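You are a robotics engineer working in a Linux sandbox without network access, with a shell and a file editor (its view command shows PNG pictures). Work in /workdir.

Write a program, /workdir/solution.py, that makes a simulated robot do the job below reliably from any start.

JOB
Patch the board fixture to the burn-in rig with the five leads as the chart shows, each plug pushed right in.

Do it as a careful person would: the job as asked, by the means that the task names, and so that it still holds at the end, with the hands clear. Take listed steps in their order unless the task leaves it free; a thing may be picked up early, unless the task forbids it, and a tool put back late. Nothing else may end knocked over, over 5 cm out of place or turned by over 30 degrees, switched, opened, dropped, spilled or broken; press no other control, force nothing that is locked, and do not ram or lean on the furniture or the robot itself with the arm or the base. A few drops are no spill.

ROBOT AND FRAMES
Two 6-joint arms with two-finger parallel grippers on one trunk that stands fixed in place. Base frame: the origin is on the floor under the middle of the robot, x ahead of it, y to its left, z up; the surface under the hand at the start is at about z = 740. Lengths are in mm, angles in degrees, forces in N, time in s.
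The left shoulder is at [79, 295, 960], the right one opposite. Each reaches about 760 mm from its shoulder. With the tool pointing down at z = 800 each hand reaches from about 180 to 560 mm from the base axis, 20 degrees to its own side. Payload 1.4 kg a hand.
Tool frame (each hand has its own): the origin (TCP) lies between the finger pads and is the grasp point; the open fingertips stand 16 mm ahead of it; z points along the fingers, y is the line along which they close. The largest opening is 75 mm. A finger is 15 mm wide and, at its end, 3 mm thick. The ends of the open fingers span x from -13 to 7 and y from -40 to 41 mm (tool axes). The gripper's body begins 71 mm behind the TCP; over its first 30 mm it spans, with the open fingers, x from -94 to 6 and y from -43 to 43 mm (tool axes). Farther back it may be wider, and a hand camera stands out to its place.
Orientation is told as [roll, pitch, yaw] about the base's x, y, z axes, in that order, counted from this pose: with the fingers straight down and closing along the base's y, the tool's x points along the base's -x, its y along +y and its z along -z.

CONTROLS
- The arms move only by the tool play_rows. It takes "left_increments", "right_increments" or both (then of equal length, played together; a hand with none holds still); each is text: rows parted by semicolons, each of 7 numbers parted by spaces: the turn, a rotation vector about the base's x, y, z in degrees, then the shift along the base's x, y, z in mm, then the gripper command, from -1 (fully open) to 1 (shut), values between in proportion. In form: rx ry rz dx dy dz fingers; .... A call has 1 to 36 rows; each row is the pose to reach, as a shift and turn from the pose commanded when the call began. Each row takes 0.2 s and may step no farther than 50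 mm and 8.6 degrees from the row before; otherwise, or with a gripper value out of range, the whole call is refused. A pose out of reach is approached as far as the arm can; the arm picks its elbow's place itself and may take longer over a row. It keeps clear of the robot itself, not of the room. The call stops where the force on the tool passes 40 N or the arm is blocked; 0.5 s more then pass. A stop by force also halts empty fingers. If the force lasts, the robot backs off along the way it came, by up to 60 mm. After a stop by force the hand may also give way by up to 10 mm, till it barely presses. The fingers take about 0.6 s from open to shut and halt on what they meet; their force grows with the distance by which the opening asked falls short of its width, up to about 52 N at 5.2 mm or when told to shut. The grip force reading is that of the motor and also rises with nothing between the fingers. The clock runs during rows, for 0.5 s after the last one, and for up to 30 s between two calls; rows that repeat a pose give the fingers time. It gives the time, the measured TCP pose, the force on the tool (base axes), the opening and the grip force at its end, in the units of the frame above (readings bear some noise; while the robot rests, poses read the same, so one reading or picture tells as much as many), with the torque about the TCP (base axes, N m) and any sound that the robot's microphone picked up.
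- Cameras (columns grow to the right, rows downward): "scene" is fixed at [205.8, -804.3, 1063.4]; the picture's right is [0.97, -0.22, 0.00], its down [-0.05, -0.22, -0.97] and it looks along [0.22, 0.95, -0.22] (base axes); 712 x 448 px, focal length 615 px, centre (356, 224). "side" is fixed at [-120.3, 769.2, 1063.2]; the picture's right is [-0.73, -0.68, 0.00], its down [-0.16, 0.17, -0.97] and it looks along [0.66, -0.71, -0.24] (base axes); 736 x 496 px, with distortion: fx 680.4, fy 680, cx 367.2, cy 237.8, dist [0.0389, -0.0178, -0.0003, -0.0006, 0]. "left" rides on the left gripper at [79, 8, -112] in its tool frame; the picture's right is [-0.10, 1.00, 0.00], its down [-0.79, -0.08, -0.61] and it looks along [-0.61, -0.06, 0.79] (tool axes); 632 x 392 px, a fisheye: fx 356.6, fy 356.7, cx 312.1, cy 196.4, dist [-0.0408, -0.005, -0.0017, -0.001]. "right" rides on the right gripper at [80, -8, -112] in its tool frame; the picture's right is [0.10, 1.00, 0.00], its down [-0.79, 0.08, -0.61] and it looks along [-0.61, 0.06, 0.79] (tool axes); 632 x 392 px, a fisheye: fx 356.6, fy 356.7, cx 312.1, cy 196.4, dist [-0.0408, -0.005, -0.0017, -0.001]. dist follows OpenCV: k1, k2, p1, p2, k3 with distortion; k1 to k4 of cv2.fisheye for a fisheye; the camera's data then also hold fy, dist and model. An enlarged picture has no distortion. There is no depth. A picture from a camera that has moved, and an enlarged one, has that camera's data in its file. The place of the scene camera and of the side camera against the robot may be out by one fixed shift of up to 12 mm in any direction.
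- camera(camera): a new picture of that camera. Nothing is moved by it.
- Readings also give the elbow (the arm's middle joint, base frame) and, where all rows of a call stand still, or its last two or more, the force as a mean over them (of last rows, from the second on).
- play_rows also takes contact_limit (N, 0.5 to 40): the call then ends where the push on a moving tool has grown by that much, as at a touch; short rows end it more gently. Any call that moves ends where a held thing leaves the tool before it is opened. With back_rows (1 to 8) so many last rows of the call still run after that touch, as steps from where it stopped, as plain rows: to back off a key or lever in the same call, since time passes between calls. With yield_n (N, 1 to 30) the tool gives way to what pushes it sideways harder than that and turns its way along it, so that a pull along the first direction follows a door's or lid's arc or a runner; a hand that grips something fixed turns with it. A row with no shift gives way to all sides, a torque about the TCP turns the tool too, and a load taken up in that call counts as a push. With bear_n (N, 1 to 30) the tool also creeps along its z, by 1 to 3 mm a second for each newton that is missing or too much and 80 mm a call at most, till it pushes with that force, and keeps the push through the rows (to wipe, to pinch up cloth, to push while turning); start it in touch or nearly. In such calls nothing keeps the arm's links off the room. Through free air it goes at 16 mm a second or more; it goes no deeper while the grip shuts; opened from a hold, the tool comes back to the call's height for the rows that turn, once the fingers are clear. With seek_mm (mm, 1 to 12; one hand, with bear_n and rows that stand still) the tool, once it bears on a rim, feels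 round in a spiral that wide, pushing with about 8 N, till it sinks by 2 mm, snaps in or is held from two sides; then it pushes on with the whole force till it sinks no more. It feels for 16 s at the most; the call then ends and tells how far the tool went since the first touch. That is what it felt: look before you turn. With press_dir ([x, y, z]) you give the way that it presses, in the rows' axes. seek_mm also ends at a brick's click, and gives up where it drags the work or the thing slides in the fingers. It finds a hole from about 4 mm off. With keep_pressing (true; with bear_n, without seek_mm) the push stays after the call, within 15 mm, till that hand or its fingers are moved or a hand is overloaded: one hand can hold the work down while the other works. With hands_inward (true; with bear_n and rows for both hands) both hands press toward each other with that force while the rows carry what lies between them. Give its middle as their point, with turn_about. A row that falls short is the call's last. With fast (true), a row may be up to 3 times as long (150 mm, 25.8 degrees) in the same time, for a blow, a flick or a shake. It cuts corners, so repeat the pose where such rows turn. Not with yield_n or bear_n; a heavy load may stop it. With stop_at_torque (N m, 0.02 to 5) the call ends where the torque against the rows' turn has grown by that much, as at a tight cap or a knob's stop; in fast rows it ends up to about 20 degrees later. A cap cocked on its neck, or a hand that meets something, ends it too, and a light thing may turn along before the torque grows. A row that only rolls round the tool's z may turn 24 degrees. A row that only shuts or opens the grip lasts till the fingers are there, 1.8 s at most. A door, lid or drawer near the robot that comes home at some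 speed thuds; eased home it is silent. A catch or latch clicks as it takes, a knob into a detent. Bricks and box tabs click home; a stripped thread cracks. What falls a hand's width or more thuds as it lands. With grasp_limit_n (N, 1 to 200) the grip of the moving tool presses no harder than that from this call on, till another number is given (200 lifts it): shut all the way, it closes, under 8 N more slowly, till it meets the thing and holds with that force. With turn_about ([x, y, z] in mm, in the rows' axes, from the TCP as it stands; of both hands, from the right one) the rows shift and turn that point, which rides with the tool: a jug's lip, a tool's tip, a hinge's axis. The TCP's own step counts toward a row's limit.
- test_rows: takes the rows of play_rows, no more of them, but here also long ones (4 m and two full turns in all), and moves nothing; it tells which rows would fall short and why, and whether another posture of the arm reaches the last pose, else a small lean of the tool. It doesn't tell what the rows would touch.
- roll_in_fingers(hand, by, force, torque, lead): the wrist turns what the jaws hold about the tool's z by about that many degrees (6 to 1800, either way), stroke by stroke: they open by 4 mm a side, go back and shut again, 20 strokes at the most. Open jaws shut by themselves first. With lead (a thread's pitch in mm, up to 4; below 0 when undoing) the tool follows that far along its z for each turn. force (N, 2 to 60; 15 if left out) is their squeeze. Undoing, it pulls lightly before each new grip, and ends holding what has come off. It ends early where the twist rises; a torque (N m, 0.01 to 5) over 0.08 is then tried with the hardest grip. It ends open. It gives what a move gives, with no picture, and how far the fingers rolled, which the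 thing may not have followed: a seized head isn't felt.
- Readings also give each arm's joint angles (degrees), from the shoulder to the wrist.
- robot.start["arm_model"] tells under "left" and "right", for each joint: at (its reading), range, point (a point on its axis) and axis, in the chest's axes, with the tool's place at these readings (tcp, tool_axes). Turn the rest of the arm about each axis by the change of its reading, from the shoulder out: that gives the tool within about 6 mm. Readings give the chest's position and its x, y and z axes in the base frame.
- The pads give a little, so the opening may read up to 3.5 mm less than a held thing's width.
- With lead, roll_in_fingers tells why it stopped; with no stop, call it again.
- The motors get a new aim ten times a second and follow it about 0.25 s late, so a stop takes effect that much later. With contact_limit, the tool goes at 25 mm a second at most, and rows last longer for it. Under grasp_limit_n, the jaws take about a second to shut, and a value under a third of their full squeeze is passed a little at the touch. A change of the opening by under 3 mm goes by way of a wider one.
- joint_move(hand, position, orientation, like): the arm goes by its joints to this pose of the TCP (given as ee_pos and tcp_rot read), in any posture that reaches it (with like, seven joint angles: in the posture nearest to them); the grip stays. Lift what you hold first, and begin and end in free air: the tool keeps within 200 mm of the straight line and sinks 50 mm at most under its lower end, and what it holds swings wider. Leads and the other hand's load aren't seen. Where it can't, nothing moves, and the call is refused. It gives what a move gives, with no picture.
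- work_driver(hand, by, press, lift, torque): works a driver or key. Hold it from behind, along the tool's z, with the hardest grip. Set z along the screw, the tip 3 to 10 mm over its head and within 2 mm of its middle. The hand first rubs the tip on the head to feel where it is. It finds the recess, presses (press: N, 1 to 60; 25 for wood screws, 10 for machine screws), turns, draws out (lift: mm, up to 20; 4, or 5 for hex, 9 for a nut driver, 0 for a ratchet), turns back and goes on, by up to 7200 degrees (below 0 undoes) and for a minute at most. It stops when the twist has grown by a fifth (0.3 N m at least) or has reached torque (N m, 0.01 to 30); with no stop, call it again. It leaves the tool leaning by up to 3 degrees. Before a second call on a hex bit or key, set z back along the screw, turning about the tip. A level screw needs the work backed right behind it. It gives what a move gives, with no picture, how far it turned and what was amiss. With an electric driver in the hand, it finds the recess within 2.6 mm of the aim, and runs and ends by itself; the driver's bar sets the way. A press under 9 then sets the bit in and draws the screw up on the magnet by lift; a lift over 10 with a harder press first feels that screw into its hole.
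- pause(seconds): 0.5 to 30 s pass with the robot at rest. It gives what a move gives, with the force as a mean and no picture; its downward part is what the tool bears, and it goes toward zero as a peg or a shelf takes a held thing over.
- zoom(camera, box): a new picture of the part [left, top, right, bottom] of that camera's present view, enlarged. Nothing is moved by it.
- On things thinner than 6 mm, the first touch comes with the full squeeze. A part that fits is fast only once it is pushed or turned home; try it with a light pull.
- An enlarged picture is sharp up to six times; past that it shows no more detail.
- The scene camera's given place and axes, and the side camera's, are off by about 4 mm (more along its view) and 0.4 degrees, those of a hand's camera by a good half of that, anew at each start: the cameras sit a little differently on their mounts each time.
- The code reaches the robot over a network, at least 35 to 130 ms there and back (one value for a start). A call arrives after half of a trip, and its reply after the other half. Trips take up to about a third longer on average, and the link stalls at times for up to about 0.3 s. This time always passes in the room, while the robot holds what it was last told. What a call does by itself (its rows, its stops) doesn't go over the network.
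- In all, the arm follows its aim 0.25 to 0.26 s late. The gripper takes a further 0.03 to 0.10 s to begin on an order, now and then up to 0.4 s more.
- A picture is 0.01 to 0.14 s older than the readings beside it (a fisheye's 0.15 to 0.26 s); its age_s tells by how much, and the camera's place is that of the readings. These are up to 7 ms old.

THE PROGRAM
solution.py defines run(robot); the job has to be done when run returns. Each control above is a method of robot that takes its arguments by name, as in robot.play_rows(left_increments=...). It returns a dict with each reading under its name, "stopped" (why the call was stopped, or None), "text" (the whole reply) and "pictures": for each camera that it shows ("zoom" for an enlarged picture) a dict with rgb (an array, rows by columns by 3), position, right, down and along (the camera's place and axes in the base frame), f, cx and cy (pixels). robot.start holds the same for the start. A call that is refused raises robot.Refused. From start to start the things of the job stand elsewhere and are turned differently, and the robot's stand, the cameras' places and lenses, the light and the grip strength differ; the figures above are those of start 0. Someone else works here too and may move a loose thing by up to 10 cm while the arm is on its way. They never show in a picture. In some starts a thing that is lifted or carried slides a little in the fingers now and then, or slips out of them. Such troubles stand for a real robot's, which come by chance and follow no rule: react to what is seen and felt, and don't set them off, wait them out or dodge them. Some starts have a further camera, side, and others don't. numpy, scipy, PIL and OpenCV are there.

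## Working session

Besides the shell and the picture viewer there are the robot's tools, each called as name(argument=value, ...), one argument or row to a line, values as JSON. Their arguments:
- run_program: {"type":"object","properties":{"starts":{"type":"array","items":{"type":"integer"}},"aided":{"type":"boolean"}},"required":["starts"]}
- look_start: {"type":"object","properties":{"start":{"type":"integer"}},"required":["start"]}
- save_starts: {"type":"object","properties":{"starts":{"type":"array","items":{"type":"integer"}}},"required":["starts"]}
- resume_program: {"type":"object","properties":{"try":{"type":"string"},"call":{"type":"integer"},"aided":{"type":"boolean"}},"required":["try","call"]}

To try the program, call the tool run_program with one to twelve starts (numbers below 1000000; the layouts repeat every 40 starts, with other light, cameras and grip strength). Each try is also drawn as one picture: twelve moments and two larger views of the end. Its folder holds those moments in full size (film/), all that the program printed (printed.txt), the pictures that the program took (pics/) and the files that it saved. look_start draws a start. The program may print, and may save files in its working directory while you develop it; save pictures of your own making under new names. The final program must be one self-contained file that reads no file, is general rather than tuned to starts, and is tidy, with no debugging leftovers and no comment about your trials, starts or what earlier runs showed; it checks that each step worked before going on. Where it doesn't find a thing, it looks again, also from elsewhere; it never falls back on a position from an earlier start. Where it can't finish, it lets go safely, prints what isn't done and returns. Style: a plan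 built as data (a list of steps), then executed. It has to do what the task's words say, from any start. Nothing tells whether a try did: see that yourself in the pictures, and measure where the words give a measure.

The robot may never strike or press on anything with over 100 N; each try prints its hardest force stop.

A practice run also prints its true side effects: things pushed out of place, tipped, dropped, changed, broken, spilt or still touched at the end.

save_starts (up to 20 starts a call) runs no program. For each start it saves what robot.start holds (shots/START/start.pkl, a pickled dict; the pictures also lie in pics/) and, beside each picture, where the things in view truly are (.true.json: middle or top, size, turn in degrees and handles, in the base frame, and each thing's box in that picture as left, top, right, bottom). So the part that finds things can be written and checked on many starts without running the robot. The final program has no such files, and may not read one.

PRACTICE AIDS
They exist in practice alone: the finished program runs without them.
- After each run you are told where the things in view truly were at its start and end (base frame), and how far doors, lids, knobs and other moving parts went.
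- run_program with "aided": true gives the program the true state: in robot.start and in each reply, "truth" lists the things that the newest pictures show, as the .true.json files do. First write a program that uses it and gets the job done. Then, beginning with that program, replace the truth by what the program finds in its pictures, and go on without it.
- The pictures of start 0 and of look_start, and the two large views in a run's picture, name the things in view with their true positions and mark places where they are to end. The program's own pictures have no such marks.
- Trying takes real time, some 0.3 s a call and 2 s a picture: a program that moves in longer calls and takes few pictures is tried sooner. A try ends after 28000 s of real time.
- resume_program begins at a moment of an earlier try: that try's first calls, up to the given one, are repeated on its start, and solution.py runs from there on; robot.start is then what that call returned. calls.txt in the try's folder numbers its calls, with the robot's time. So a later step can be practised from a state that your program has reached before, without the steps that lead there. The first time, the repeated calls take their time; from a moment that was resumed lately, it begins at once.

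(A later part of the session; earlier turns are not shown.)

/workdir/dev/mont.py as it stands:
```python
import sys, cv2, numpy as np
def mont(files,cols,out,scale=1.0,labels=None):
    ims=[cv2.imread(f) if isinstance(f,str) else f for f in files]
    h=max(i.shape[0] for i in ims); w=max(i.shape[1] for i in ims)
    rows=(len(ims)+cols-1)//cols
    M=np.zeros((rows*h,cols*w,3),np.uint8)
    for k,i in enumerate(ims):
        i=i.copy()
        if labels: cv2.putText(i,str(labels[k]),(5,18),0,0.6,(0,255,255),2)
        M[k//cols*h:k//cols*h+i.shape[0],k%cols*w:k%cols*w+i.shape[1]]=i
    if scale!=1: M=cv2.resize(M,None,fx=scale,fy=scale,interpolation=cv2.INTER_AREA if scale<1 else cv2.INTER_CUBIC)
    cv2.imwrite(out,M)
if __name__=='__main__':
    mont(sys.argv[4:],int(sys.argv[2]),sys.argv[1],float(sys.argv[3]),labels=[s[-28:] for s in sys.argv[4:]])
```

View /workdir/dev/m1.png

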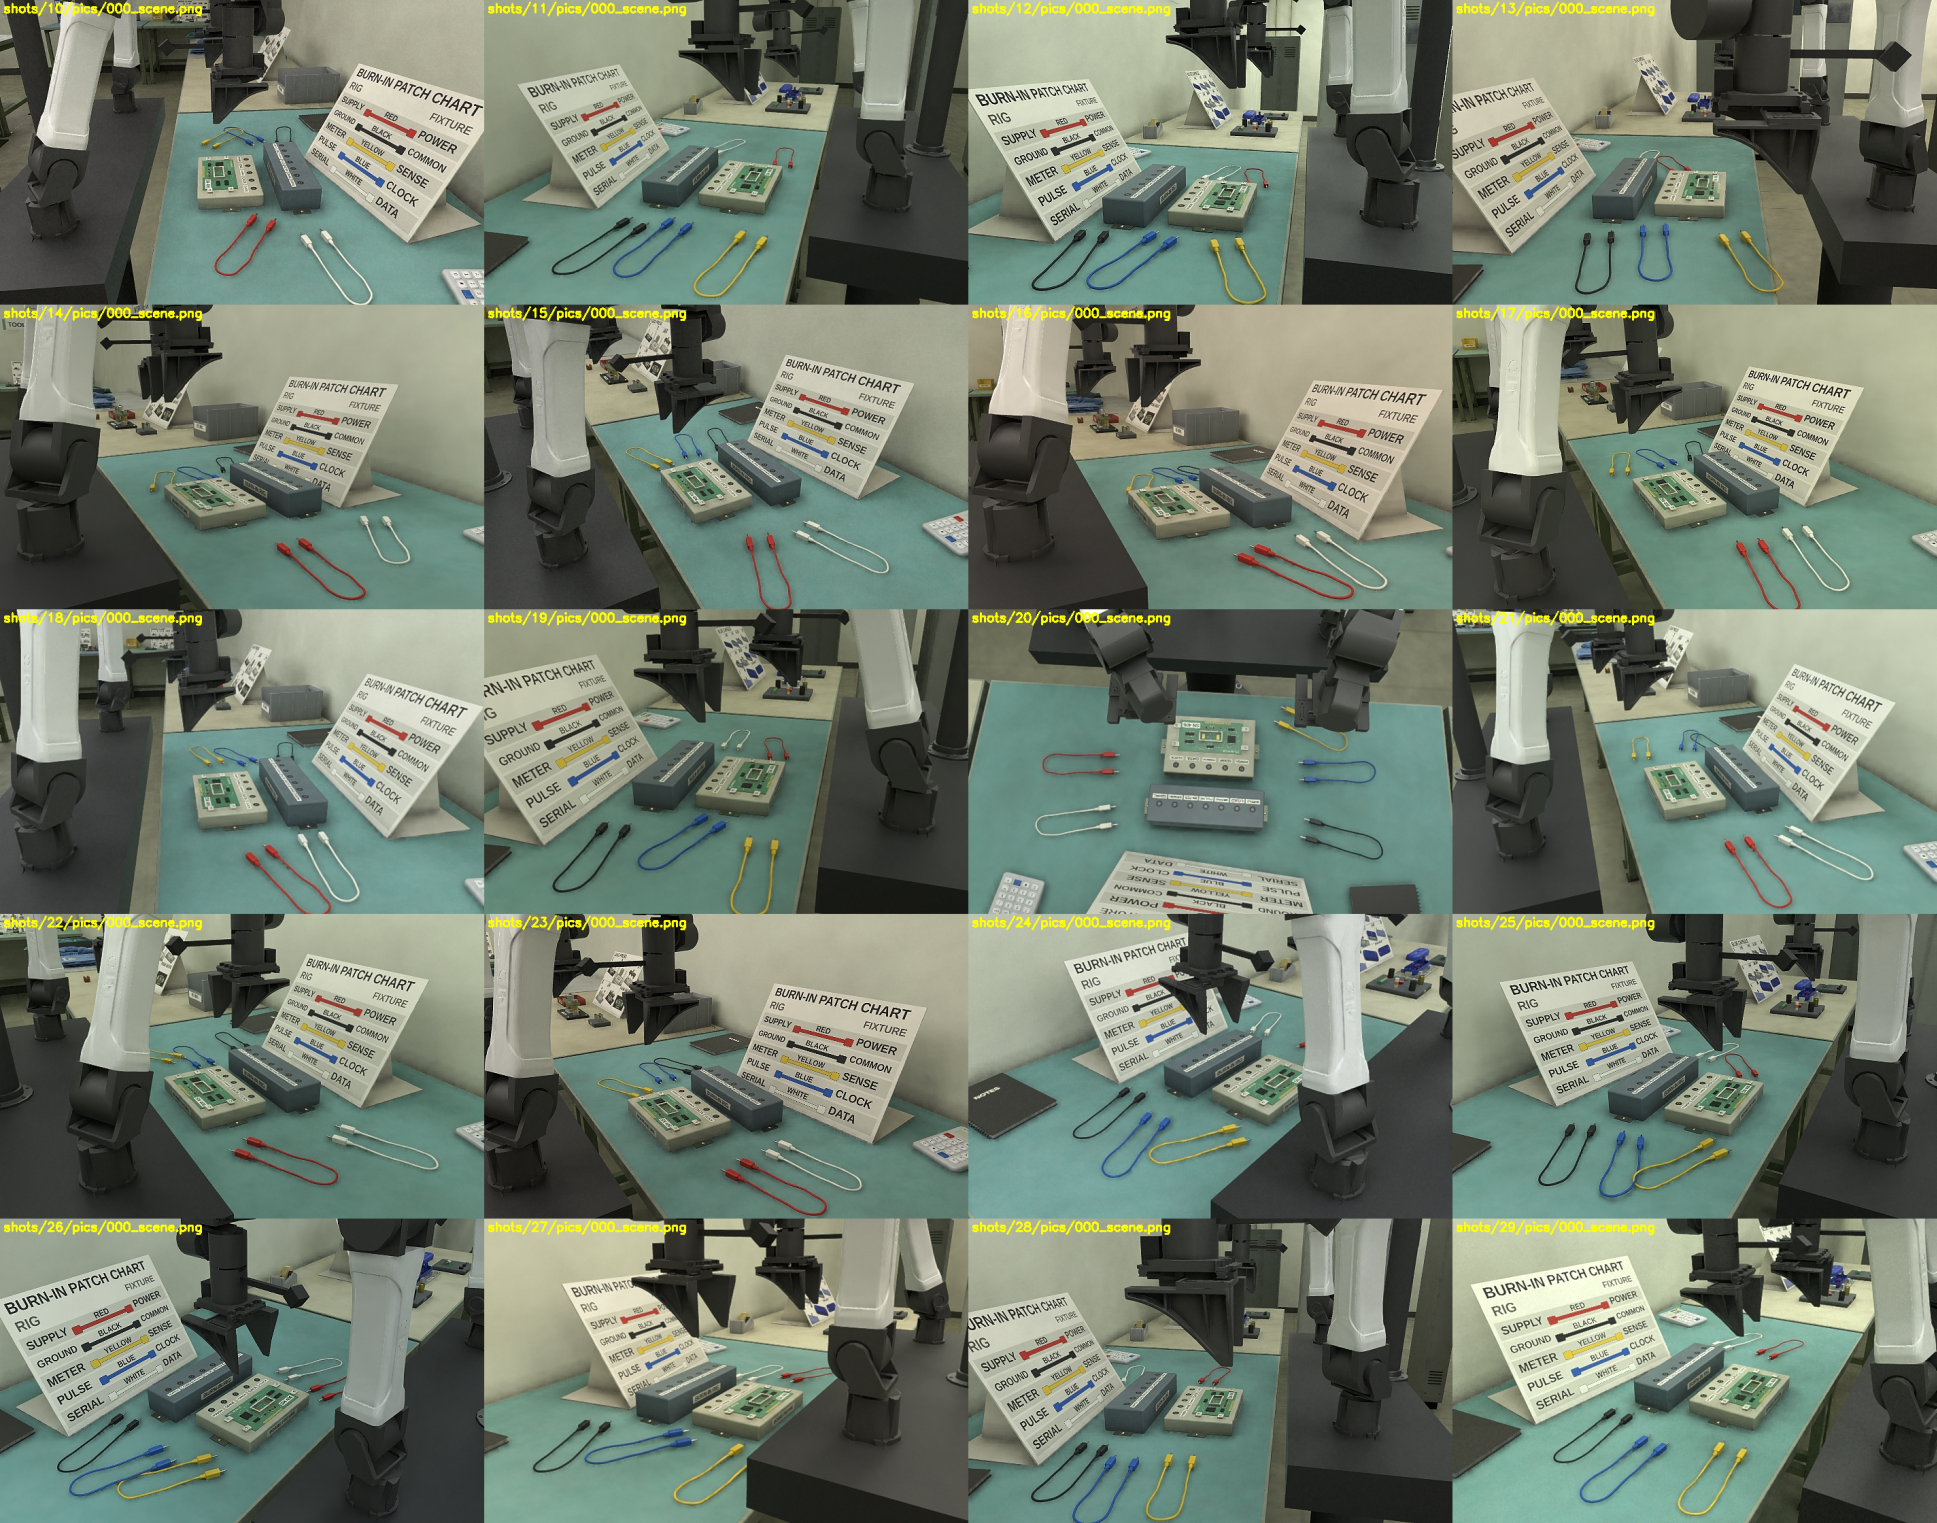

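```bash
cd /workdir; cat > solution.py <<'E'
import numpy as np, time
def run(robot):
    print(robot.start.get('truth'))
    print([m for m in dir(robot) if not m.startswith('_')])
    r=robot.zoom(camera='right',box=[270,30,510,270]); print(r['text']); print({k:v for k,v in r['pictures']['zoom'].items() if k!='rgb'}, r['pictures']['zoom']['rgb'].shape)
    r=robot.zoom(camera='left',box=[280,60,400,150]); print({k:v for k,v in r['pictures']['zoom'].items() if k!='rgb'}, r['pictures']['zoom']['rgb'].shape)
    r=robot.zoom(camera='scene',box=[260,220,500,380])
    r=robot.play_rows(right_increments='0 0 0 20 0 -10 -1;0 0 0 40 20 -20 -1;0 0 0 60 40 -30 -1;0 0 0 80 60 -40 -1;0 0 0 80 60 -50 -1',left_increments='0 0 0 0 20 0 -1;0 0 0 0 40 0 -1;0 0 0 0 60 0 -1;0 0 0 0 80 0 -1;0 0 0 0 100 0 -1')
    print(r['text']); print(r.keys(), r['pictures'].keys())
    r=robot.camera(camera='right')
    print(r['text']); print(r.keys())
    r=robot.zoom(camera='right',box=[200,30,440,270]);
    r=robot.test_rows(right_increments='0 0 0 300 0 -100 -1;0 60 0 600 0 -100 -1'); print(r)
E
```

```text
(no output)
```

run_program(
  starts=[0],
  aided=true,
)

```text
start 0: the program ran to its end; ended at 2 s after 7 calls; force stops 0; side effects: none; picture: runs/003_start0/film.png
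truly, at the start (base frame, mm): red lead middle [262.0, -232.0, 743.0]; red plug middle [327.0, -152.0, 746.0], turned -66.0 degrees; red plug middle [288.0, -132.0, 746.0], turned -58.0 degrees; black lead middle [560.0, 399.0, 743.0]; black plug middle [537.0, 298.0, 746.0], turned -119.0 degrees; black plug middle [497.0, 317.0, 746.0], turned -109.0 degrees; yellow lead middle [214.0, 323.0, 743.0]; yellow plug middle [278.0, 242.0, 746.0], turned -52.0 degrees; yellow plug middle [238.0, 222.0, 746.0], turned -113.0 degrees; blue lead middle [415.0, 331.0, 743.0]; blue plug middle [410.0, 228.0, 746.0], turned -99.0 degrees; blue plug middle [367.0, 239.0, 746.0], turned -132.0 degrees; white lead middle [466.0, -233.0, 743.0]; white plug middle [530.0, -151.0, 746.0], turned -85.0 degrees; white plug middle [491.0, -132.0, 746.0], turned -81.0 degrees
truly, at the end (base frame, mm): red lead middle [262.0, -232.0, 743.0]; red plug middle [327.0, -152.0, 746.0], turned -66.0 degrees; red plug middle [288.0, -132.0, 746.0], turned -58.0 degrees; black lead middle [560.0, 399.0, 743.0]; black plug middle [537.0, 298.0, 746.0], turned -119.0 degrees; black plug middle [497.0, 317.0, 746.0], turned -109.0 degrees; yellow lead middle [214.0, 323.0, 743.0]; yellow plug middle [278.0, 242.0, 746.0], turned -52.0 degrees; yellow plug middle [238.0, 222.0, 746.0], turned -113.0 degrees; blue lead middle [415.0, 331.0, 743.0]; blue plug middle [410.0, 228.0, 746.0], turned -99.0 degrees; blue plug middle [367.0, 239.0, 746.0], turned -132.0 degrees; white lead middle [466.0, -233.0, 743.0]; white plug middle [530.0, -151.0, 746.0], turned -85.0 degrees; white plug middle [491.0, -132.0, 746.0], turned -81.0 degrees; patch chart middle [714.0, 32.0, 873.0], turned -77.0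 degrees
ose from here)', 'truth': [{'name': 'red lead', 'centre': [262.0, -232.0, 743.0], 'corners': [[251.0, -294.0, 742.0], [317.0, -173.0, 746.0], [277.0, -154.0, 746.0], [220.0, -279.0, 742.0]], 'top_z': 746.0}, {'name': 'red plug', 'centre': [327.0, -152.0, 746.0], 'size': [12.0, 12.0, 52.0], 'yaw': -66.0, 'tilt': 90, 'foot_top_z': [740.0, 752.0]}, {'name': 'red plug', 'centre': [288.0, -132.0, 746.0], 'size': [12.0, 12.0, 52.0], 'yaw': -58.0, 'tilt': 90, 'foot_top_z': [740.0, 752.0]}, {'name': 'black lead', 'centre': [560.0, 399.0, 743.0], 'corners': [[547.0, 320.0, 746.0], [601.0, 452.0, 742.0], [571.0, 459.0, 742.0], [507.0, 339.0, 746.0]], 'top_z': 746.0}, {'name': 'black plug', 'centre': [537.0, 298.0, 746.0], 'size': [12.0, 12.0, 52.0], 'yaw': -119.0, 'tilt': 90, 'foot_top_z': [740.0, 752.0]}, {'name': 'black plug', 'centre': [497.0, 317.0, 746.0], 'size': [12.0, 12.0, 52.0], 'yaw': -109.0, 'tilt': 90, 'foot_top_z': [740.0, 752.0]}, {'name': 'yellow lead', 'centre': [214.0, 323.0, 743.0], 'corners': [[228.0, 244.0, 746.0], [268.0, 263.0, 746.0], [207.0, 383.0, 742.0], [172.0, 366.0, 742.0]], 'top_z': 746.0}, {'name': 'yellow plug', 'centre': [278.0, 242.0, 746.0], 'size': [12.0, 12.0, 52.0], 'yaw': -52.0, 'tilt': 90, 'foot_top_z': [740.0, 752.0]}, {'name': 'yellow plug', 'centre': [238.0, 222.0, 746.0], 'size': [12.0, 12.0, 52.0], 'yaw': -113.0, 'tilt': 90, 'foot_top_z': [740.0, 752.0]}, {'name': 'blue lead', 'centre': [415.0, 331.0, 743.0], 'corners': [[416.0, 251.0, 746.0], [446.0, 383.0, 742.0], [415.0, 394.0, 742.0], [374.0, 262.0, 746.0]], 'top_z': 746.0}, {'name': 'blue plug', 'centre': [410.0, 228.0, 746.0], 'size': [12.0, 12.0, 52.0], 'yaw': -99.0, 'tilt': 90, 'foot_top_z': [740.0, 752.0]}, {'name': 'blue plug', 'centre': [367.0, 239.0, 746.0], 'size':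 [12.0, 12.0, 52.0], 'yaw': -132.0, 'tilt': 90, 'foot_top_z': [740.0, 752.0]}, {'name': 'white lead', 'centre': [466.0, -233.0, 743.0], 'corners': [[454.0, -292.0, 742.0], [520.0, -173.0, 746.0], [480.0, -154.0, 746.0], [422.0, -280.0, 742.0]], 'top_z': 746.0}, {'name': 'white plug', 'centre': [530.0, -151.0, 746.0], 'size': [12.0, 12.0, 52.0], 'yaw': -85.0, 'tilt': 90, 'foot_top_z': [740.0, 752.0]}, {'name': 'white plug', 'centre': [491.0, -132.0, 746.0], 'size': [12.0, 12.0, 52.0], 'yaw': -81.0, 'tilt': 90, 'foot_top_z': [740.0, 752.0]}, {'name': 'patch chart', 'centre': [714.0, 32.0, 873.0], 'size': [420.0, 193.0, 265.0], 'yaw': -77.0, 'tilt': 0, 'foot_top_z': [740.0, 1005.0]}], 'pictures': {}}
```

```bash
cd /workdir; ls -R runs/003_start0; cut -c1-1500 runs/003_start0/printed.txt | tail -n +2; cat runs/003_start0/calls.txt
```

```text
runs/003_start0:
calls.txt
film
film.png
pics
printed.txt
solution.py

runs/003_start0/film:
00_0s.png
01_0s.png
02_0s.png
03_0s.png
04_0s.png
05_0s.png
06_2s.png
07_2s.png
08_2s.png
09_2s.png
10_2s.png
11_2s.png

runs/003_start0/pics:
000_left.json
000_left.png
000_right.json
000_right.png
000_scene.json
000_scene.png
000_side.json
000_side.png
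001_zoom.json
001_zoom.png
002_zoom.json
002_zoom.png
003_zoom.json
003_zoom.png
005_right.json
005_right.png
006_zoom.json
006_zoom.png
['Refused', 'start']
2.13 times; it has an f, cx and cy of its own
{'position': array([ 189.8,  -44.3, 1109.3]), 'right': array([-1.138e-01,  9.935e-01,  6.000e-04]), 'down': array([0.7807, 0.0891, 0.6186]), 'along': array([ 0.6145,  0.071 , -0.7857]), 'f': 758.9, 'cx': 98.2, 'cy': 449.4, 'age_s': 0.242} (632, 632, 3)
{'position': array([ 243.4,  235.7, 1088.5]), 'right': array([0.1006, 0.995 , 0.0037]), 'down': array([ 0.7849, -0.0816,  0.6141]), 'along': array([ 0.6114, -0.0588, -0.7892]), 'f': 1740.0, 'cx': 166.2, 'cy': 791.6, 'age_s': 0.222} (632, 632, 3)
clock: 1.6
left_ee_pos: [323.7, 305.1, 976.0]
left_tcp_rot: [0.4, 0.4, 1.0]
left_ft_force: [3.0, 0.5, 1.3]
left_wrist_torque: [-0.01, 0.0, 0.06]
left_width: 74.9
left_grasp_force: 0.1
left_joint angles: [-0.9, 8.2, 0.0, 96.9, 75.4, 90.4, 0.1]
left_elbow: [117.2, 301.0, 1221.0]
right_ee_pos: [341.3, 18.7, 961.6]
right_tcp_rot: [0.9, -1.4, 0.5]
right_ft_force: [-3.5, -2.6, -2.0]
right_wrist_torque: [0.05, -0.04, -0.04]
right_width: 74.9
right_grasp_force: 0.0
right_joint angles: [44.6, 43.5, 0.0, 48.4, 86.4, 90.3, 44.0]
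right_elbow: [204.1, -158.0, 1151.0]
right hand out of reach, approached as far as the arm can: row 4 (row 4: joint 4 at its end (1 is at the shoulder); short by 11.0 mm and 0.0 degrees)
left joints allow a turn about the tool's z of: [120.0, -120.0]
right joints allow a turn about the tool's z of: [70.0, 0.0]
chest position: [-0.2, -0.1, 959.9]
chest axes: [[1.0, 0.0001, 0.0], [-0.0001, 1.0, 0.0], [0.0, 0.0, 1.0]]
dict_keys(['stopped', 'text', 'clock', 'left_ee_pos', 'left_tcp_rot', 'left_ft_force', 'left_wrist_torque', 'left_width', 'left_grasp_force', 'left_joint angles', 'left_elbow', 'right_ee_pos', 'right_tcp_rot', 'right_ft_force', 'right_wrist_torque', 'right_width', 'right_grasp_force', 'right_joint angles', 'right_elbow', 'right hand out of reach, approached as far as the arm can', "left joints allow a turn about the tool's z of", "right joints allow a turn about the tool's z of", 'chest position', 'chest axes', 'truth', 'pictures']) dict_keys([])
taken
dict_keys(['stopped', 'text', 'taken', 'truth', 'pictures'])
{'stopped': None, 'text': 'right hand would fall short: row 1, 2 (row 1: joint 4 at its end (1 is at the shoulder); short by 305.0 mm and 0.0 degrees; no clear posture reaches the last pose from here)', 'right hand would fall short': 'row 1, 2 (row 1: joint 4 at its end (1 is at the shoulder); short by 305.0 mm and 0.0 degrees; no clear posture reaches the last pose from here)', 'truth': [{'name': 'red lead', 'centre': [262.0, -232.0, 743.0], 'corners': [[251.0, -294.0, 742.0], [317.0, -173.0, 746.0], [277.0, -154.0, 746.0], [220.0, -279.0, 742.0]], 'top_z': 746.0}, {'name': 'red plug', 'centre': [327.0, -152.0, 746.0], 'size': [12.0, 12.0, 52.0], 'yaw': -66.0, 'tilt': 90, 'foot_top_z': [740.0, 752.0]}, {'name': 'red plug', 'centre': [288.0, -132.0, 746.0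], 'size': [12.0, 12.0, 52.0], 'yaw': -58.0, 'tilt': 90, 'foot_top_z': [740.0, 752.0]}, {'name': 'black lead', 'centre': [560.0, 399.0, 743.0], 'corners': [[547.0, 320.0, 746.0], [601.0, 452.0, 742.0], [571.0, 459.0, 742.0], [507.0, 339.0, 746.0]], 'top_z': 746.0}, {'name': 'black plug', 'centre': [537.0, 298.0, 746.0], 'size': [12.0, 12.0, 52.0], 'yaw': -119.0, 'tilt': 90, 'foot_top_z': [740.0, 752.0]}, {'name': 'black plug', 'centre': [497.0, 317.0, 746.0], 'size': [12.0, 12.0, 52.0], 'yaw': -109.0, 'tilt': 90, 'foot_top_z': [740.0, 752.0]}, {'name': 'yellow lead', 'centre': [214.0, 323.0, 743.0], 'corners': [[228.0, 244.0, 746.0], [268.0, 263.0, 746.0], [207.0, 383.0, 742.0], [172.0, 366.0, 742.0]], 'top_z': 746.0}, {'name
1 0.1 s zoom
2 0.2 s zoom
3 0.2 s zoom
4 1.6 s play_rows
5 1.6 s camera
6 1.7 s zoom
7 1.7 s test_rows
```

```bash
cd /workdir; python3 dev/mont.py dev/m1.png 3 1 runs/003_start0/pics/00{1,2,3,6}_zoom.png runs/003_start0/pics/005_right.png
```

```text
(no output)
```

View /workdir/dev/m1.png

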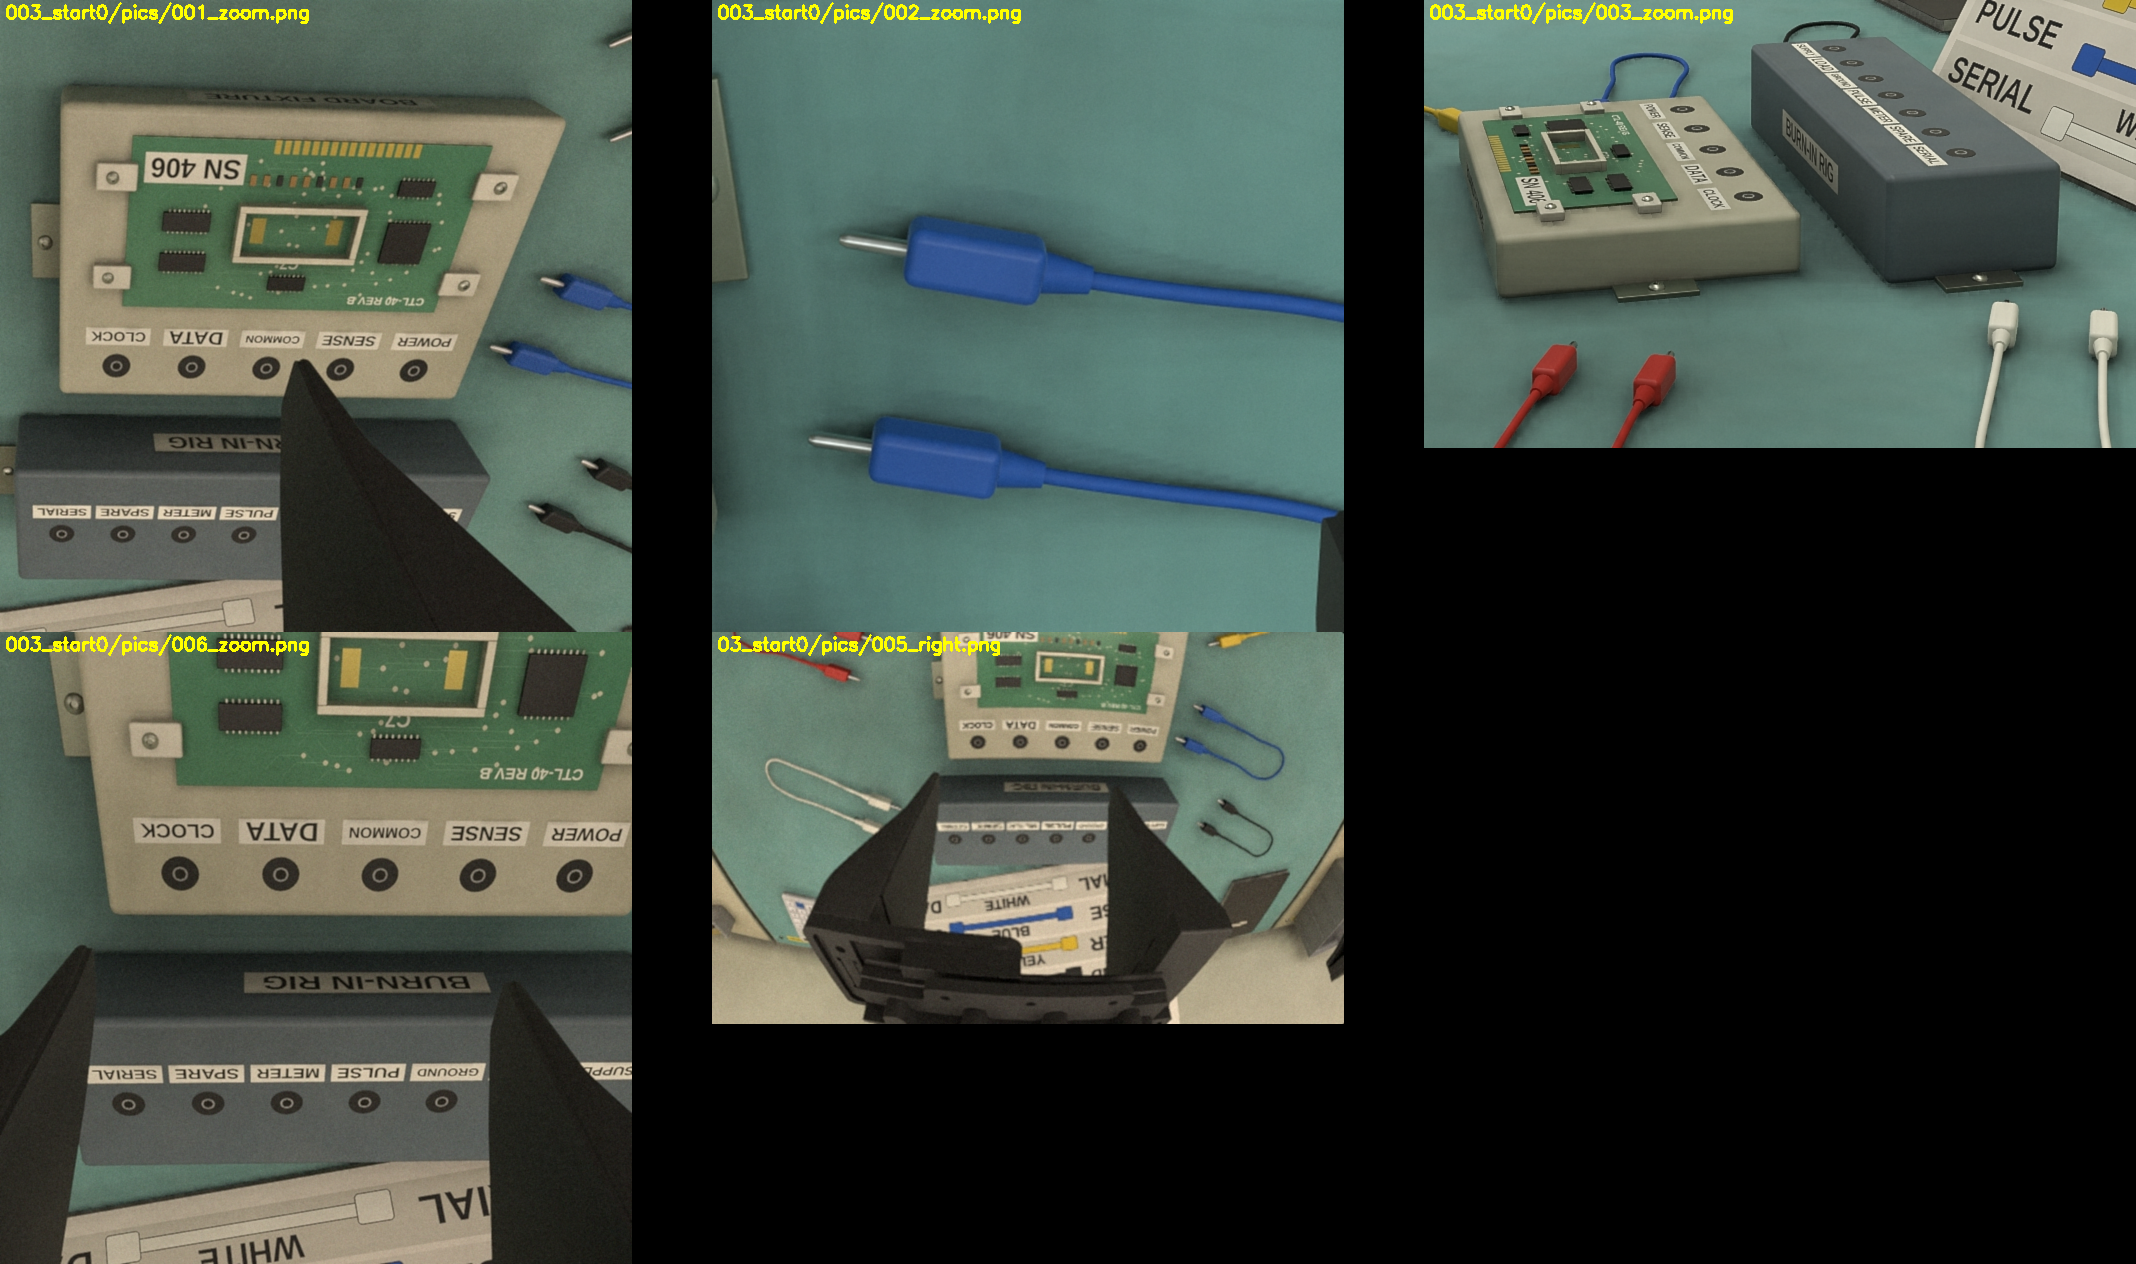

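View /workdir/runs/003_start0/film.png

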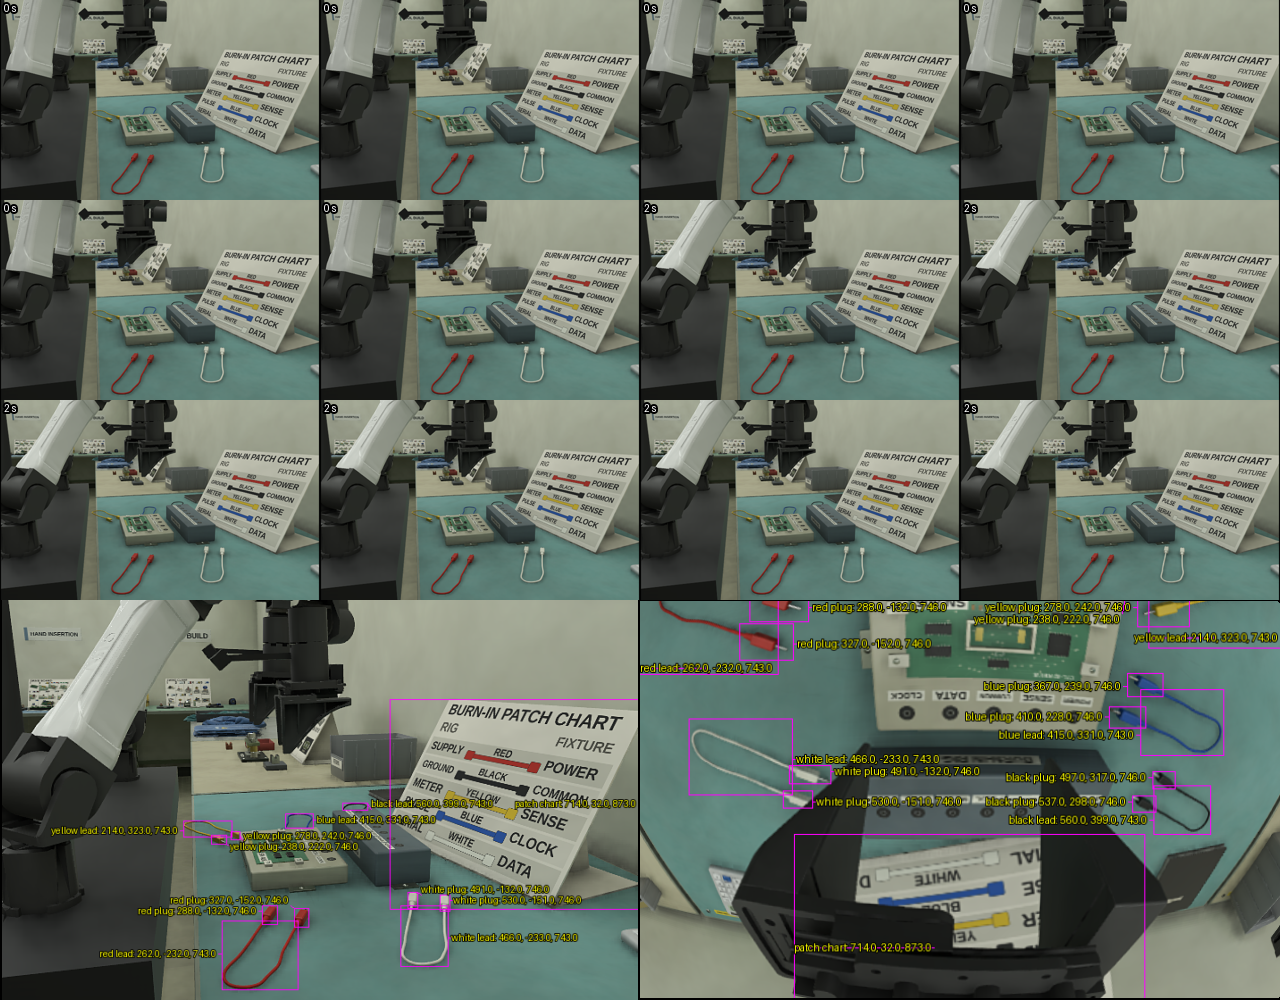

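```bash
cd /workdir; cat > dev/kin.py <<'E'
import numpy as np
from scipy.spatial.transform import Rotation as Rot
R0=np.diag([-1.,1.,-1.])
def rpy2R(r): return Rot.from_euler('xyz',r,degrees=True).as_matrix()@R0
def rv(v): return Rot.from_rotvec(v,degrees=True).as_matrix()
def logR(R): return Rot.from_matrix(R).as_rotvec(degrees=True)
def rodr(a,t):
    K=np.array([[0,-a[2],a[1]],[a[2],0,-a[0]],[-a[1],a[0],0]])
    return np.eye(3)+np.sin(t)*K+(1-np.cos(t))*K@K
class Kin:
    J=[0,1,3,4,5,6]
    def __init__(s,start,hand):
        m=start['arm_model'][hand]; c=np.array(start['chest position']); A=np.array(start['chest axes']).T
        s.q0=np.array(m['at'])[s.J]; s.lim=np.array(m['range'])[s.J]
        s.P=np.array(m['point'])[s.J]@A.T+c; s.A=np.array(m['axis'])[s.J]@A.T; s.A/=np.linalg.norm(s.A,axis=1)[:,None]
        s.p0=A@np.array(m['tcp'])+c; s.R0=Rot.from_matrix(A@np.array(m['tool_axes']).T).as_matrix()
    def fk(s,q,full=False):
        R=np.eye(3); t=np.zeros(3); P=[];A=[]
        for i in range(6):
            P.append(R@s.P[i]+t); A.append(R@s.A[i])
            Ri=rodr(s.A[i],np.radians(q[i]-s.q0[i])); t=R@(s.P[i]-Ri@s.P[i])+t; R=R@Ri
        p=R@s.p0+t
        return (p,R@s.R0,np.array(P),np.array(A)) if full else (p,R@s.R0)
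    def ik(s,p,R,q=None,it=40):
        q=np.array(s.q0 if q is None else q,float)
        for k in range(it):
            pc,Rc,P,A=s.fk(q,True)
            e=np.r_[p-pc,200*np.radians(logR(R@Rc.T))]
            if np.linalg.norm(e)<0.2: break
            J=np.c_[np.cross(A,pc-P),200*A].T
            dq=np.degrees(np.linalg.solve(J.T@J+30*np.eye(6),J.T@e))
            q=q+dq*min(1,25/np.abs(dq).max())
            q[2]=max(q[2],1)
        return q,np.linalg.norm(e)
    def margin(s,q): return min((q-s.lim[:,0]).min(),(s.lim[:,1]-q).min())
E
cd dev; python3 - <<'E'
import pickle
from kin import *
np.set_printoptions(precision=1,suppress=True,linewidth=200)
for st in (0,3,7):
    d=pickle.load(open(f'../shots/{st}/start.pkl','rb'))
    print(d['chest position'],d['left_ee_pos'],d['right_ee_pos'],d['left_tcp_rot'])
    print(Kin(d,'left').P)
d=pickle.load(open('../shots/0/start.pkl','rb'))
K=Kin(d,'left')
print(K.fk([-0.9, 8.2, 96.9, 75.4, 90.4, 0.1]))
for z in (750,800,850):
  for tilt in (0,10,20,30,45):
    out=[]
    for r in range(200,760,20):
        q,e=K.ik(np.array([60+r,300,z]),rv([0,-tilt,0])@R0)
        if e<1 and K.margin(q)>0: out.append(r)
    print(z,tilt,min(out),max(out))
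E
```

```text
[-0.2, -0.1, 959.9] [322.9, 227.6, 976.8] [270.4, -35.5, 998.5] [0.1, -0.2, -0.2]
[[  59.8  299.9  919. ]
 [  79.3  295.2  959.9]
 [ 121.   285.3 1220.4]
 [ 366.3  226.9 1217.2]
 [ 404.9  217.7 1143.3]
 [ 366.6  227.  1107.9]]
[-0.1, -0.1, 960.1] [278.2, 181.9, 1012.0] [270.6, -34.2, 977.8] [-0.9, -0.1, -0.6]
[[  60.   299.9  919.2]
 [  78.3  291.8  960.1]
 [  92.3  285.6 1223.7]
 [ 321.5  184.  1252.4]
 [ 358.1  167.9 1178.7]
 [ 322.   183.3 1143.1]]
[0.0, 0.1, 960.2] [342.9, 246.3, 977.0] [264.5, -60.7, 977.5] [0.1, -0.3, -0.3]
[[  60.1  300.1  919.3]
 [  79.8  296.8  960.2]
 [ 137.   287.2 1217.8]
 [ 385.8  245.9 1217.8]
 [ 425.1  239.4 1144. ]
 [ 386.3  245.9 1108.5]]
(array([323.5, 305.1, 975.4]), array([[-1., -0., -0.],
       [-0.,  1.,  0.],
       [ 0.,  0., -1.]]))
750 0 200 480
750 10 200 520
750 20 200 560
750 30 200 600
750 45 260 660
800 0 200 480
800 10 200 520
800 20 200 560
800 30 200 600
800 45 240 660
850 0 200 460
850 10 200 500
850 20 200 560
850 30 200 600
850 45 200 660
```

```bash
cd /workdir; cat > dev/lib0.py <<'E'
np.set_printoptions(precision=1,suppress=True,linewidth=200)
class Bot:
    def __init__(s,robot,model=None):
        s.r=robot; s.last=robot.start; s.grip={'left':-1,'right':-1}
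        s.st=dict(robot.start)
    def pose(s,h): return np.array(s.st[h+'_ee_pos']),rpy2R(s.st[h+'_tcp_rot'])
    def upd(s,r):
        s.st.update({k:v for k,v in r.items() if k!='pictures'}); s.last=r; return r
    def rows(s,h,p,R,step=30,ang=7,hold=0,grip=None):
        p0,Rc=s.pose(h); d=np.asarray(p)-p0; w=logR(R@Rc.T)
        if grip is not None: s.grip[h]=grip
        n=int(max(1,np.ceil(np.linalg.norm(d)/step),np.ceil(np.linalg.norm(w)/ang)))
        fr=[(i+1)/n for i in range(n)]+[1]*hold
        return ';'.join(' '.join('%.2f'%v for v in (*(w*f),*(d*f),s.grip[h])) for f in fr)
    def go(s,h,p,R=None,step=30,ang=7,hold=0,grip=None,say=True,**kw):
        if R is None: R=s.pose(h)[1]
        r=s.upd(s.r.play_rows(**{h+'_increments':s.rows(h,p,R,step,ang,hold,grip)},**kw))
        if say: s.say(h,p,R)
        return r
    def say(s,h,p=None,R=None):
        pm,Rm=s.pose(h); r=s.last
        print('t',r['clock'],h,'pos',pm,'err',None if p is None else pm-p,None if R is None else logR(Rm@R.T),'F',r[h+'_ft_force'],'w',r[h+'_width'],r[h+'_grasp_force'],'q',r[h+'_joint angles'],r['stopped'],[ (k,v) for k,v in r.items() if not k.startswith(('left_','right_','chest','left joints','right joints')) and k not in('text','stopped','clock','truth','pictures')])
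def toolR(yaw,pitch=0,roll=0):
    return rv([0,0,yaw])@rv([0,pitch,0])@rv([roll,0,0])@R0
def plugs(r,name=''):
    return [(t['name'],t['centre'],t.get('tilt')) for t in r['truth'] if 'plug' in t['name'] and name in t['name']]
E
cat > dev/e1.py <<'E'
def run(robot):
    b=Bot(robot); h='right'
    R=toolR(64.5)
    P=np.array([327,-152,746.])
    b.go(h,P+[0,0,120],R); b.go(h,P+[0,0,120],R); robot.camera(camera=h)
    b.go(h,P+[0,0,50],R,grip=0.1); b.go(h,P+[0,0,50],R); robot.camera(camera=h)
    robot.zoom(camera=h,box=[220,60,420,260])
    robot.zoom(camera='scene',box=[260,280,400,420])
    b.go(h,P+[0,0,-5],R,step=5,contact_limit=6)
    robot.zoom(camera='scene',box=[260,280,400,420])
    p,_=b.pose(h)
    b.go(h,p+[0,0,2],R)
    b.go(h,b.pose(h)[0],b.pose(h)[1],grip=1,hold=3)
    robot.zoom(camera=h,box=[250,130,380,260])
    robot.zoom(camera='scene',box=[260,280,400,420])
    for dz in (50,100,200,300,380):
        b.go(h,p+[0,0,dz],R)
        r=robot.camera(camera='scene'); print(plugs(r,'red'))
    for i in range(4):
        robot.pause(seconds=0.5); r=robot.camera(camera='scene'); print(plugs(r,'red'))
    robot.camera(camera='side');robot.camera(camera='right')
E
cat dev/kin.py dev/lib0.py dev/e1.py > solution.py
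```

```text
(no output)
```

run_program(
  starts=[0],
  aided=true,
)

```text
start 0: the program ran to its end; ended at 21 s after 34 calls; force stops 0; side effects: patch red lead a is still touched; picture: runs/004_start0/film.png
truly, at the start (base frame, mm): red lead middle [262.0, -232.0, 743.0]; red plug middle [327.0, -152.0, 746.0], turned -66.0 degrees; red plug middle [288.0, -132.0, 746.0], turned -58.0 degrees; black lead middle [560.0, 399.0, 743.0]; black plug middle [537.0, 298.0, 746.0], turned -119.0 degrees; black plug middle [497.0, 317.0, 746.0], turned -109.0 degrees; yellow lead middle [214.0, 323.0, 743.0]; yellow plug middle [278.0, 242.0, 746.0], turned -52.0 degrees; yellow plug middle [238.0, 222.0, 746.0], turned -113.0 degrees; blue lead middle [415.0, 331.0, 743.0]; blue plug middle [410.0, 228.0, 746.0], turned -99.0 degrees; blue plug middle [367.0, 239.0, 746.0], turned -132.0 degrees; white lead middle [466.0, -233.0, 743.0]; white plug middle [530.0, -151.0, 746.0], turned -85.0 degrees; white plug middle [491.0, -132.0, 746.0], turned -81.0 degrees
truly, at the end (base frame, mm): red lead middle [283.0, -208.0, 887.0]; red plug middle [320.0, -150.0, 1003.0], turned -114.0 degrees; red plug middle [280.0, -123.0, 755.0], turned -5.0 degrees; black lead middle [560.0, 399.0, 743.0]; black plug middle [537.0, 298.0, 746.0], turned -119.0 degrees; black plug middle [497.0, 317.0, 746.0], turned -109.0 degrees; yellow lead middle [214.0, 323.0, 743.0]; yellow plug middle [278.0, 242.0, 746.0], turned -52.0 degrees; yellow plug middle [238.0, 222.0, 746.0], turned -113.0 degrees; blue lead middle [415.0, 331.0, 743.0]; blue plug middle [410.0, 228.0, 746.0], turned -99.0 degrees; blue plug middle [367.0, 239.0, 746.0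], turned -132.0 degrees; white lead middle [466.0, -233.0, 743.0]; white plug middle [530.0, -151.0, 746.0], turned -85.0 degrees; white plug middle [491.0, -132.0, 746.0], turned -81.0 degrees
h as was asked; the commanded pose now lies on the row's line, as far along as the tool got [('stopped in row 11 (right hand)', "the force on the tool changed by as much as was asked; the commanded pose now lies on the row's line, as far along as the tool got")]
t 9.1 right pos [ 327.4 -150.5  757.1] err [-0.9 -0.8 -1.3] [ 0.1 -0.  -0.3] F [-0.5, -1.1, 0.2] w 33.5 0.1 q [33.4, 34.0, 0.0, 115.8, 30.1, 89.9, -30.8] None []
t 10.7 right pos [ 326.2 -150.9  757.6] err [-1.2 -0.4  0.5] [-0.2  0.3  0.1] F [-1.1, -0.7, -0.3] w 10.9 52.4 q [33.5, 34.0, 0.0, 115.7, 30.5, 89.9, -30.8] None []
t 11.7 right pos [ 334.1 -146.6  799.9] err [ 5.8  3.1 -6.5] [ 0.5 -0.7 -0.2] F [-0.4, -0.1, -0.3] w 10.9 52.4 q [33.3, 28.4, 0.0, 112.3, 38.4, 89.9, -31.0] None []
[('red plug', [329.0, -144.0, 789.0], 89), ('red plug', [288.0, -132.0, 746.0], 90)]
t 12.8 right pos [ 329.  -149.9  855.6] err [ 0.7 -0.2 -0.8] [ 0.2 -0.2 -0.1] F [0.0, -0.4, -0.3] w 10.9 52.1 q [33.3, 21.4, 0.0, 108.1, 50.1, 89.9, -31.1] None []
[('red plug', [323.0, -148.0, 845.0], 89), ('red plug', [287.0, -131.0, 747.0], 90)]
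t 14.2 right pos [ 329.6 -150.4  954.5] err [ 1.3 -0.7 -1.9] [-0.2  0.4 -0. ] F [-0.6, 0.2, -0.1] w 10.9 51.8 q [33.3, 16.7, 0.0, 91.2, 72.6, 89.9, -31.2] None []
[('red plug', [324.0, -148.0, 944.0], 88), ('red plug', [280.0, -125.0, 750.0], 71)]
t 15.3 right pos [ 326.2 -152.8 1013.5] err [ -2.1  -3.1 -42.9] [-0.5  0.9 -0. ] F [-0.6, -0.4, -1.1] w 10.9 51.9 q [33.2, 16.7, 0.0, 77.8, 86.4, 89.9, -31.3] None [('right hand out of reach, approached as far as the arm can', 'row 3 (row 3: joint 4 at its end (1 is at the shoulder); short by 23.0 mm and 0.0 degrees)')]
[('red plug', [321.0, -150.0, 1002.0], 88), ('red plug', [281.0, -124.0, 755.0], 57)]
t 16.2 right pos [ 324.3 -153.9 1014.3] err [  -4.    -4.2 -122.1] [-0.8  1.3 -0. ] F [-0.3, -1.3, -1.6] w 10.9 51.8 q [33.2, 16.7, 0.0, 77.8, 87.0, 89.9, -31.3] None [('right hand out of reach, approached as far as the arm can', 'row 1 (row 1: joint 4 at its end (1 is at the shoulder); short by 23.0 mm and 0.0 degrees)')]
[('red plug', [320.0, -150.0, 1002.0], 87), ('red plug', [280.0, -123.0, 755.0], 57)]
[('red plug', [320.0, -150.0, 1002.0], 87), ('red plug', [280.0, -123.0, 755.0], 57)]
[('red plug', [320.0, -150.0, 1002.0], 87), ('red plug', [280.0, -123.0, 755.0], 57)]
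[('red plug', [320.0, -150.0, 1003.0], 87), ('red plug', [280.0, -123.0, 755.0], 57)]
[('red plug', [320.0, -150.0, 1003.0], 87), ('red plug', [280.0, -123.0, 755.0], 56)]
```

```bash
cd /workdir; d=$(ls -d runs/*|tail -1); cat $d/printed.txt; ls $d/pics/*.png
```

```text
t 2.6 right pos [ 321.8 -153.8  867.8] err [-5.2 -1.8  1.8] [-1.2  0.9 -2.9] F [2.6, 1.2, 0.4] w 74.9 0.1 q [33.4, 20.5, 0.0, 106.8, 54.2, 90.5, -28.2] None []
t 3.3 right pos [ 329.7 -151.7  864.2] err [ 2.7  0.3 -1.8] [-0.  -0.3  1.8] F [2.4, 1.8, 0.1] w 74.9 0.0 q [33.4, 20.5, 0.0, 107.4, 51.9, 90.2, -33.0] None []
t 4.5 right pos [ 329.  -152.2  803.7] err [ 2.  -0.2  7.7] [ 0.2 -0.4  1.9] F [1.6, 0.8, 1.4] w 33.5 0.0 q [33.3, 26.8, 0.0, 113.9, 38.9, 90.0, -33.1] None []
t 5.3 right pos [ 330.7 -149.4  795.8] err [ 3.7  2.6 -0.2] [ 0.9 -1.2  0.4] F [0.5, -0.3, 0.8] w 33.5 0.1 q [33.3, 27.7, 0.0, 114.5, 36.3, 89.9, -31.6] None []
t 8.3 right pos [ 328.3 -149.7  756.4] err [ 1.3  2.3 15.4] [ 0.3 -0.4 -0.3] F [-0.5, 0.3, 3.8] w 33.5 0.1 q [33.4, 34.0, 0.0, 115.8, 29.7, 89.9, -30.8] stopped in row 11 (right hand): the force on the tool changed by as much as was asked; the commanded pose now lies on the row's line, as far along as the tool got [('stopped in row 11 (right hand)', "the force on the tool changed by as much as was asked; the commanded pose now lies on the row's line, as far along as the tool got")]
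t 9.1 right pos [ 327.4 -150.5  757.1] err [-0.9 -0.8 -1.3] [ 0.1 -0.  -0.3] F [-0.5, -1.1, 0.2] w 33.5 0.1 q [33.4, 34.0, 0.0, 115.8, 30.1, 89.9, -30.8] None []
t 10.7 right pos [ 326.2 -150.9  757.6] err [-1.2 -0.4  0.5] [-0.2  0.3  0.1] F [-1.1, -0.7, -0.3] w 10.9 52.4 q [33.5, 34.0, 0.0, 115.7, 30.5, 89.9, -30.8] None []
t 11.7 right pos [ 334.1 -146.6  799.9] err [ 5.8  3.1 -6.5] [ 0.5 -0.7 -0.2] F [-0.4, -0.1, -0.3] w 10.9 52.4 q [33.3, 28.4, 0.0, 112.3, 38.4, 89.9, -31.0] None []
[('red plug', [329.0, -144.0, 789.0], 89), ('red plug', [288.0, -132.0, 746.0], 90)]
t 12.8 right pos [ 329.  -149.9  855.6] err [ 0.7 -0.2 -0.8] [ 0.2 -0.2 -0.1] F [0.0, -0.4, -0.3] w 10.9 52.1 q [33.3, 21.4, 0.0, 108.1, 50.1, 89.9, -31.1] None []
[('red plug', [323.0, -148.0, 845.0], 89), ('red plug', [287.0, -131.0, 747.0], 90)]
t 14.2 right pos [ 329.6 -150.4  954.5] err [ 1.3 -0.7 -1.9] [-0.2  0.4 -0. ] F [-0.6, 0.2, -0.1] w 10.9 51.8 q [33.3, 16.7, 0.0, 91.2, 72.6, 89.9, -31.2] None []
[('red plug', [324.0, -148.0, 944.0], 88), ('red plug', [280.0, -125.0, 750.0], 71)]
t 15.3 right pos [ 326.2 -152.8 1013.5] err [ -2.1  -3.1 -42.9] [-0.5  0.9 -0. ] F [-0.6, -0.4, -1.1] w 10.9 51.9 q [33.2, 16.7, 0.0, 77.8, 86.4, 89.9, -31.3] None [('right hand out of reach, approached as far as the arm can', 'row 3 (row 3: joint 4 at its end (1 is at the shoulder); short by 23.0 mm and 0.0 degrees)')]
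[('red plug', [321.0, -150.0, 1002.0], 88), ('red plug', [281.0, -124.0, 755.0], 57)]
t 16.2 right pos [ 324.3 -153.9 1014.3] err [  -4.    -4.2 -122.1] [-0.8  1.3 -0. ] F [-0.3, -1.3, -1.6] w 10.9 51.8 q [33.2, 16.7, 0.0, 77.8, 87.0, 89.9, -31.3] None [('right hand out of reach, approached as far as the arm can', 'row 1 (row 1: joint 4 at its end (1 is at the shoulder); short by 23.0 mm and 0.0 degrees)')]
[('red plug', [320.0, -150.0, 1002.0], 87), ('red plug', [280.0, -123.0, 755.0], 57)]
[('red plug', [320.0, -150.0, 1002.0], 87), ('red plug', [280.0, -123.0, 755.0], 57)]
[('red plug', [320.0, -150.0, 1002.0], 87), ('red plug', [280.0, -123.0, 755.0], 57)]
[('red plug', [320.0, -150.0, 1003.0], 87), ('red plug', [280.0, -123.0, 755.0], 57)]
[('red plug', [320.0, -150.0, 1003.0], 87), ('red plug', [280.0, -123.0, 755.0], 56)]
runs/004_start0/pics/000_left.png
runs/004_start0/pics/000_right.png
runs/004_start0/pics/000_scene.png
runs/004_start0/pics/000_side.png
runs/004_start0/pics/003_right.png
runs/004_start0/pics/007_right.png
runs/004_start0/pics/008_zoom.png
runs/004_start0/pics/009_zoom.png
runs/004_start0/pics/011_zoom.png
runs/004_start0/pics/015_zoom.png
runs/004_start0/pics/016_zoom.png
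runs/004_start0/pics/018_scene.png
runs/004_start0/pics/020_scene.png
runs/004_start0/pics/022_scene.png
runs/004_start0/pics/024_scene.png
runs/004_start0/pics/026_scene.png
runs/004_start0/pics/028_scene.png
runs/004_start0/pics/030_scene.png
runs/004_start0/pics/032_scene.png
runs/004_start0/pics/034_scene.png
runs/004_start0/pics/035_side.png
runs/004_start0/pics/036_right.png
```

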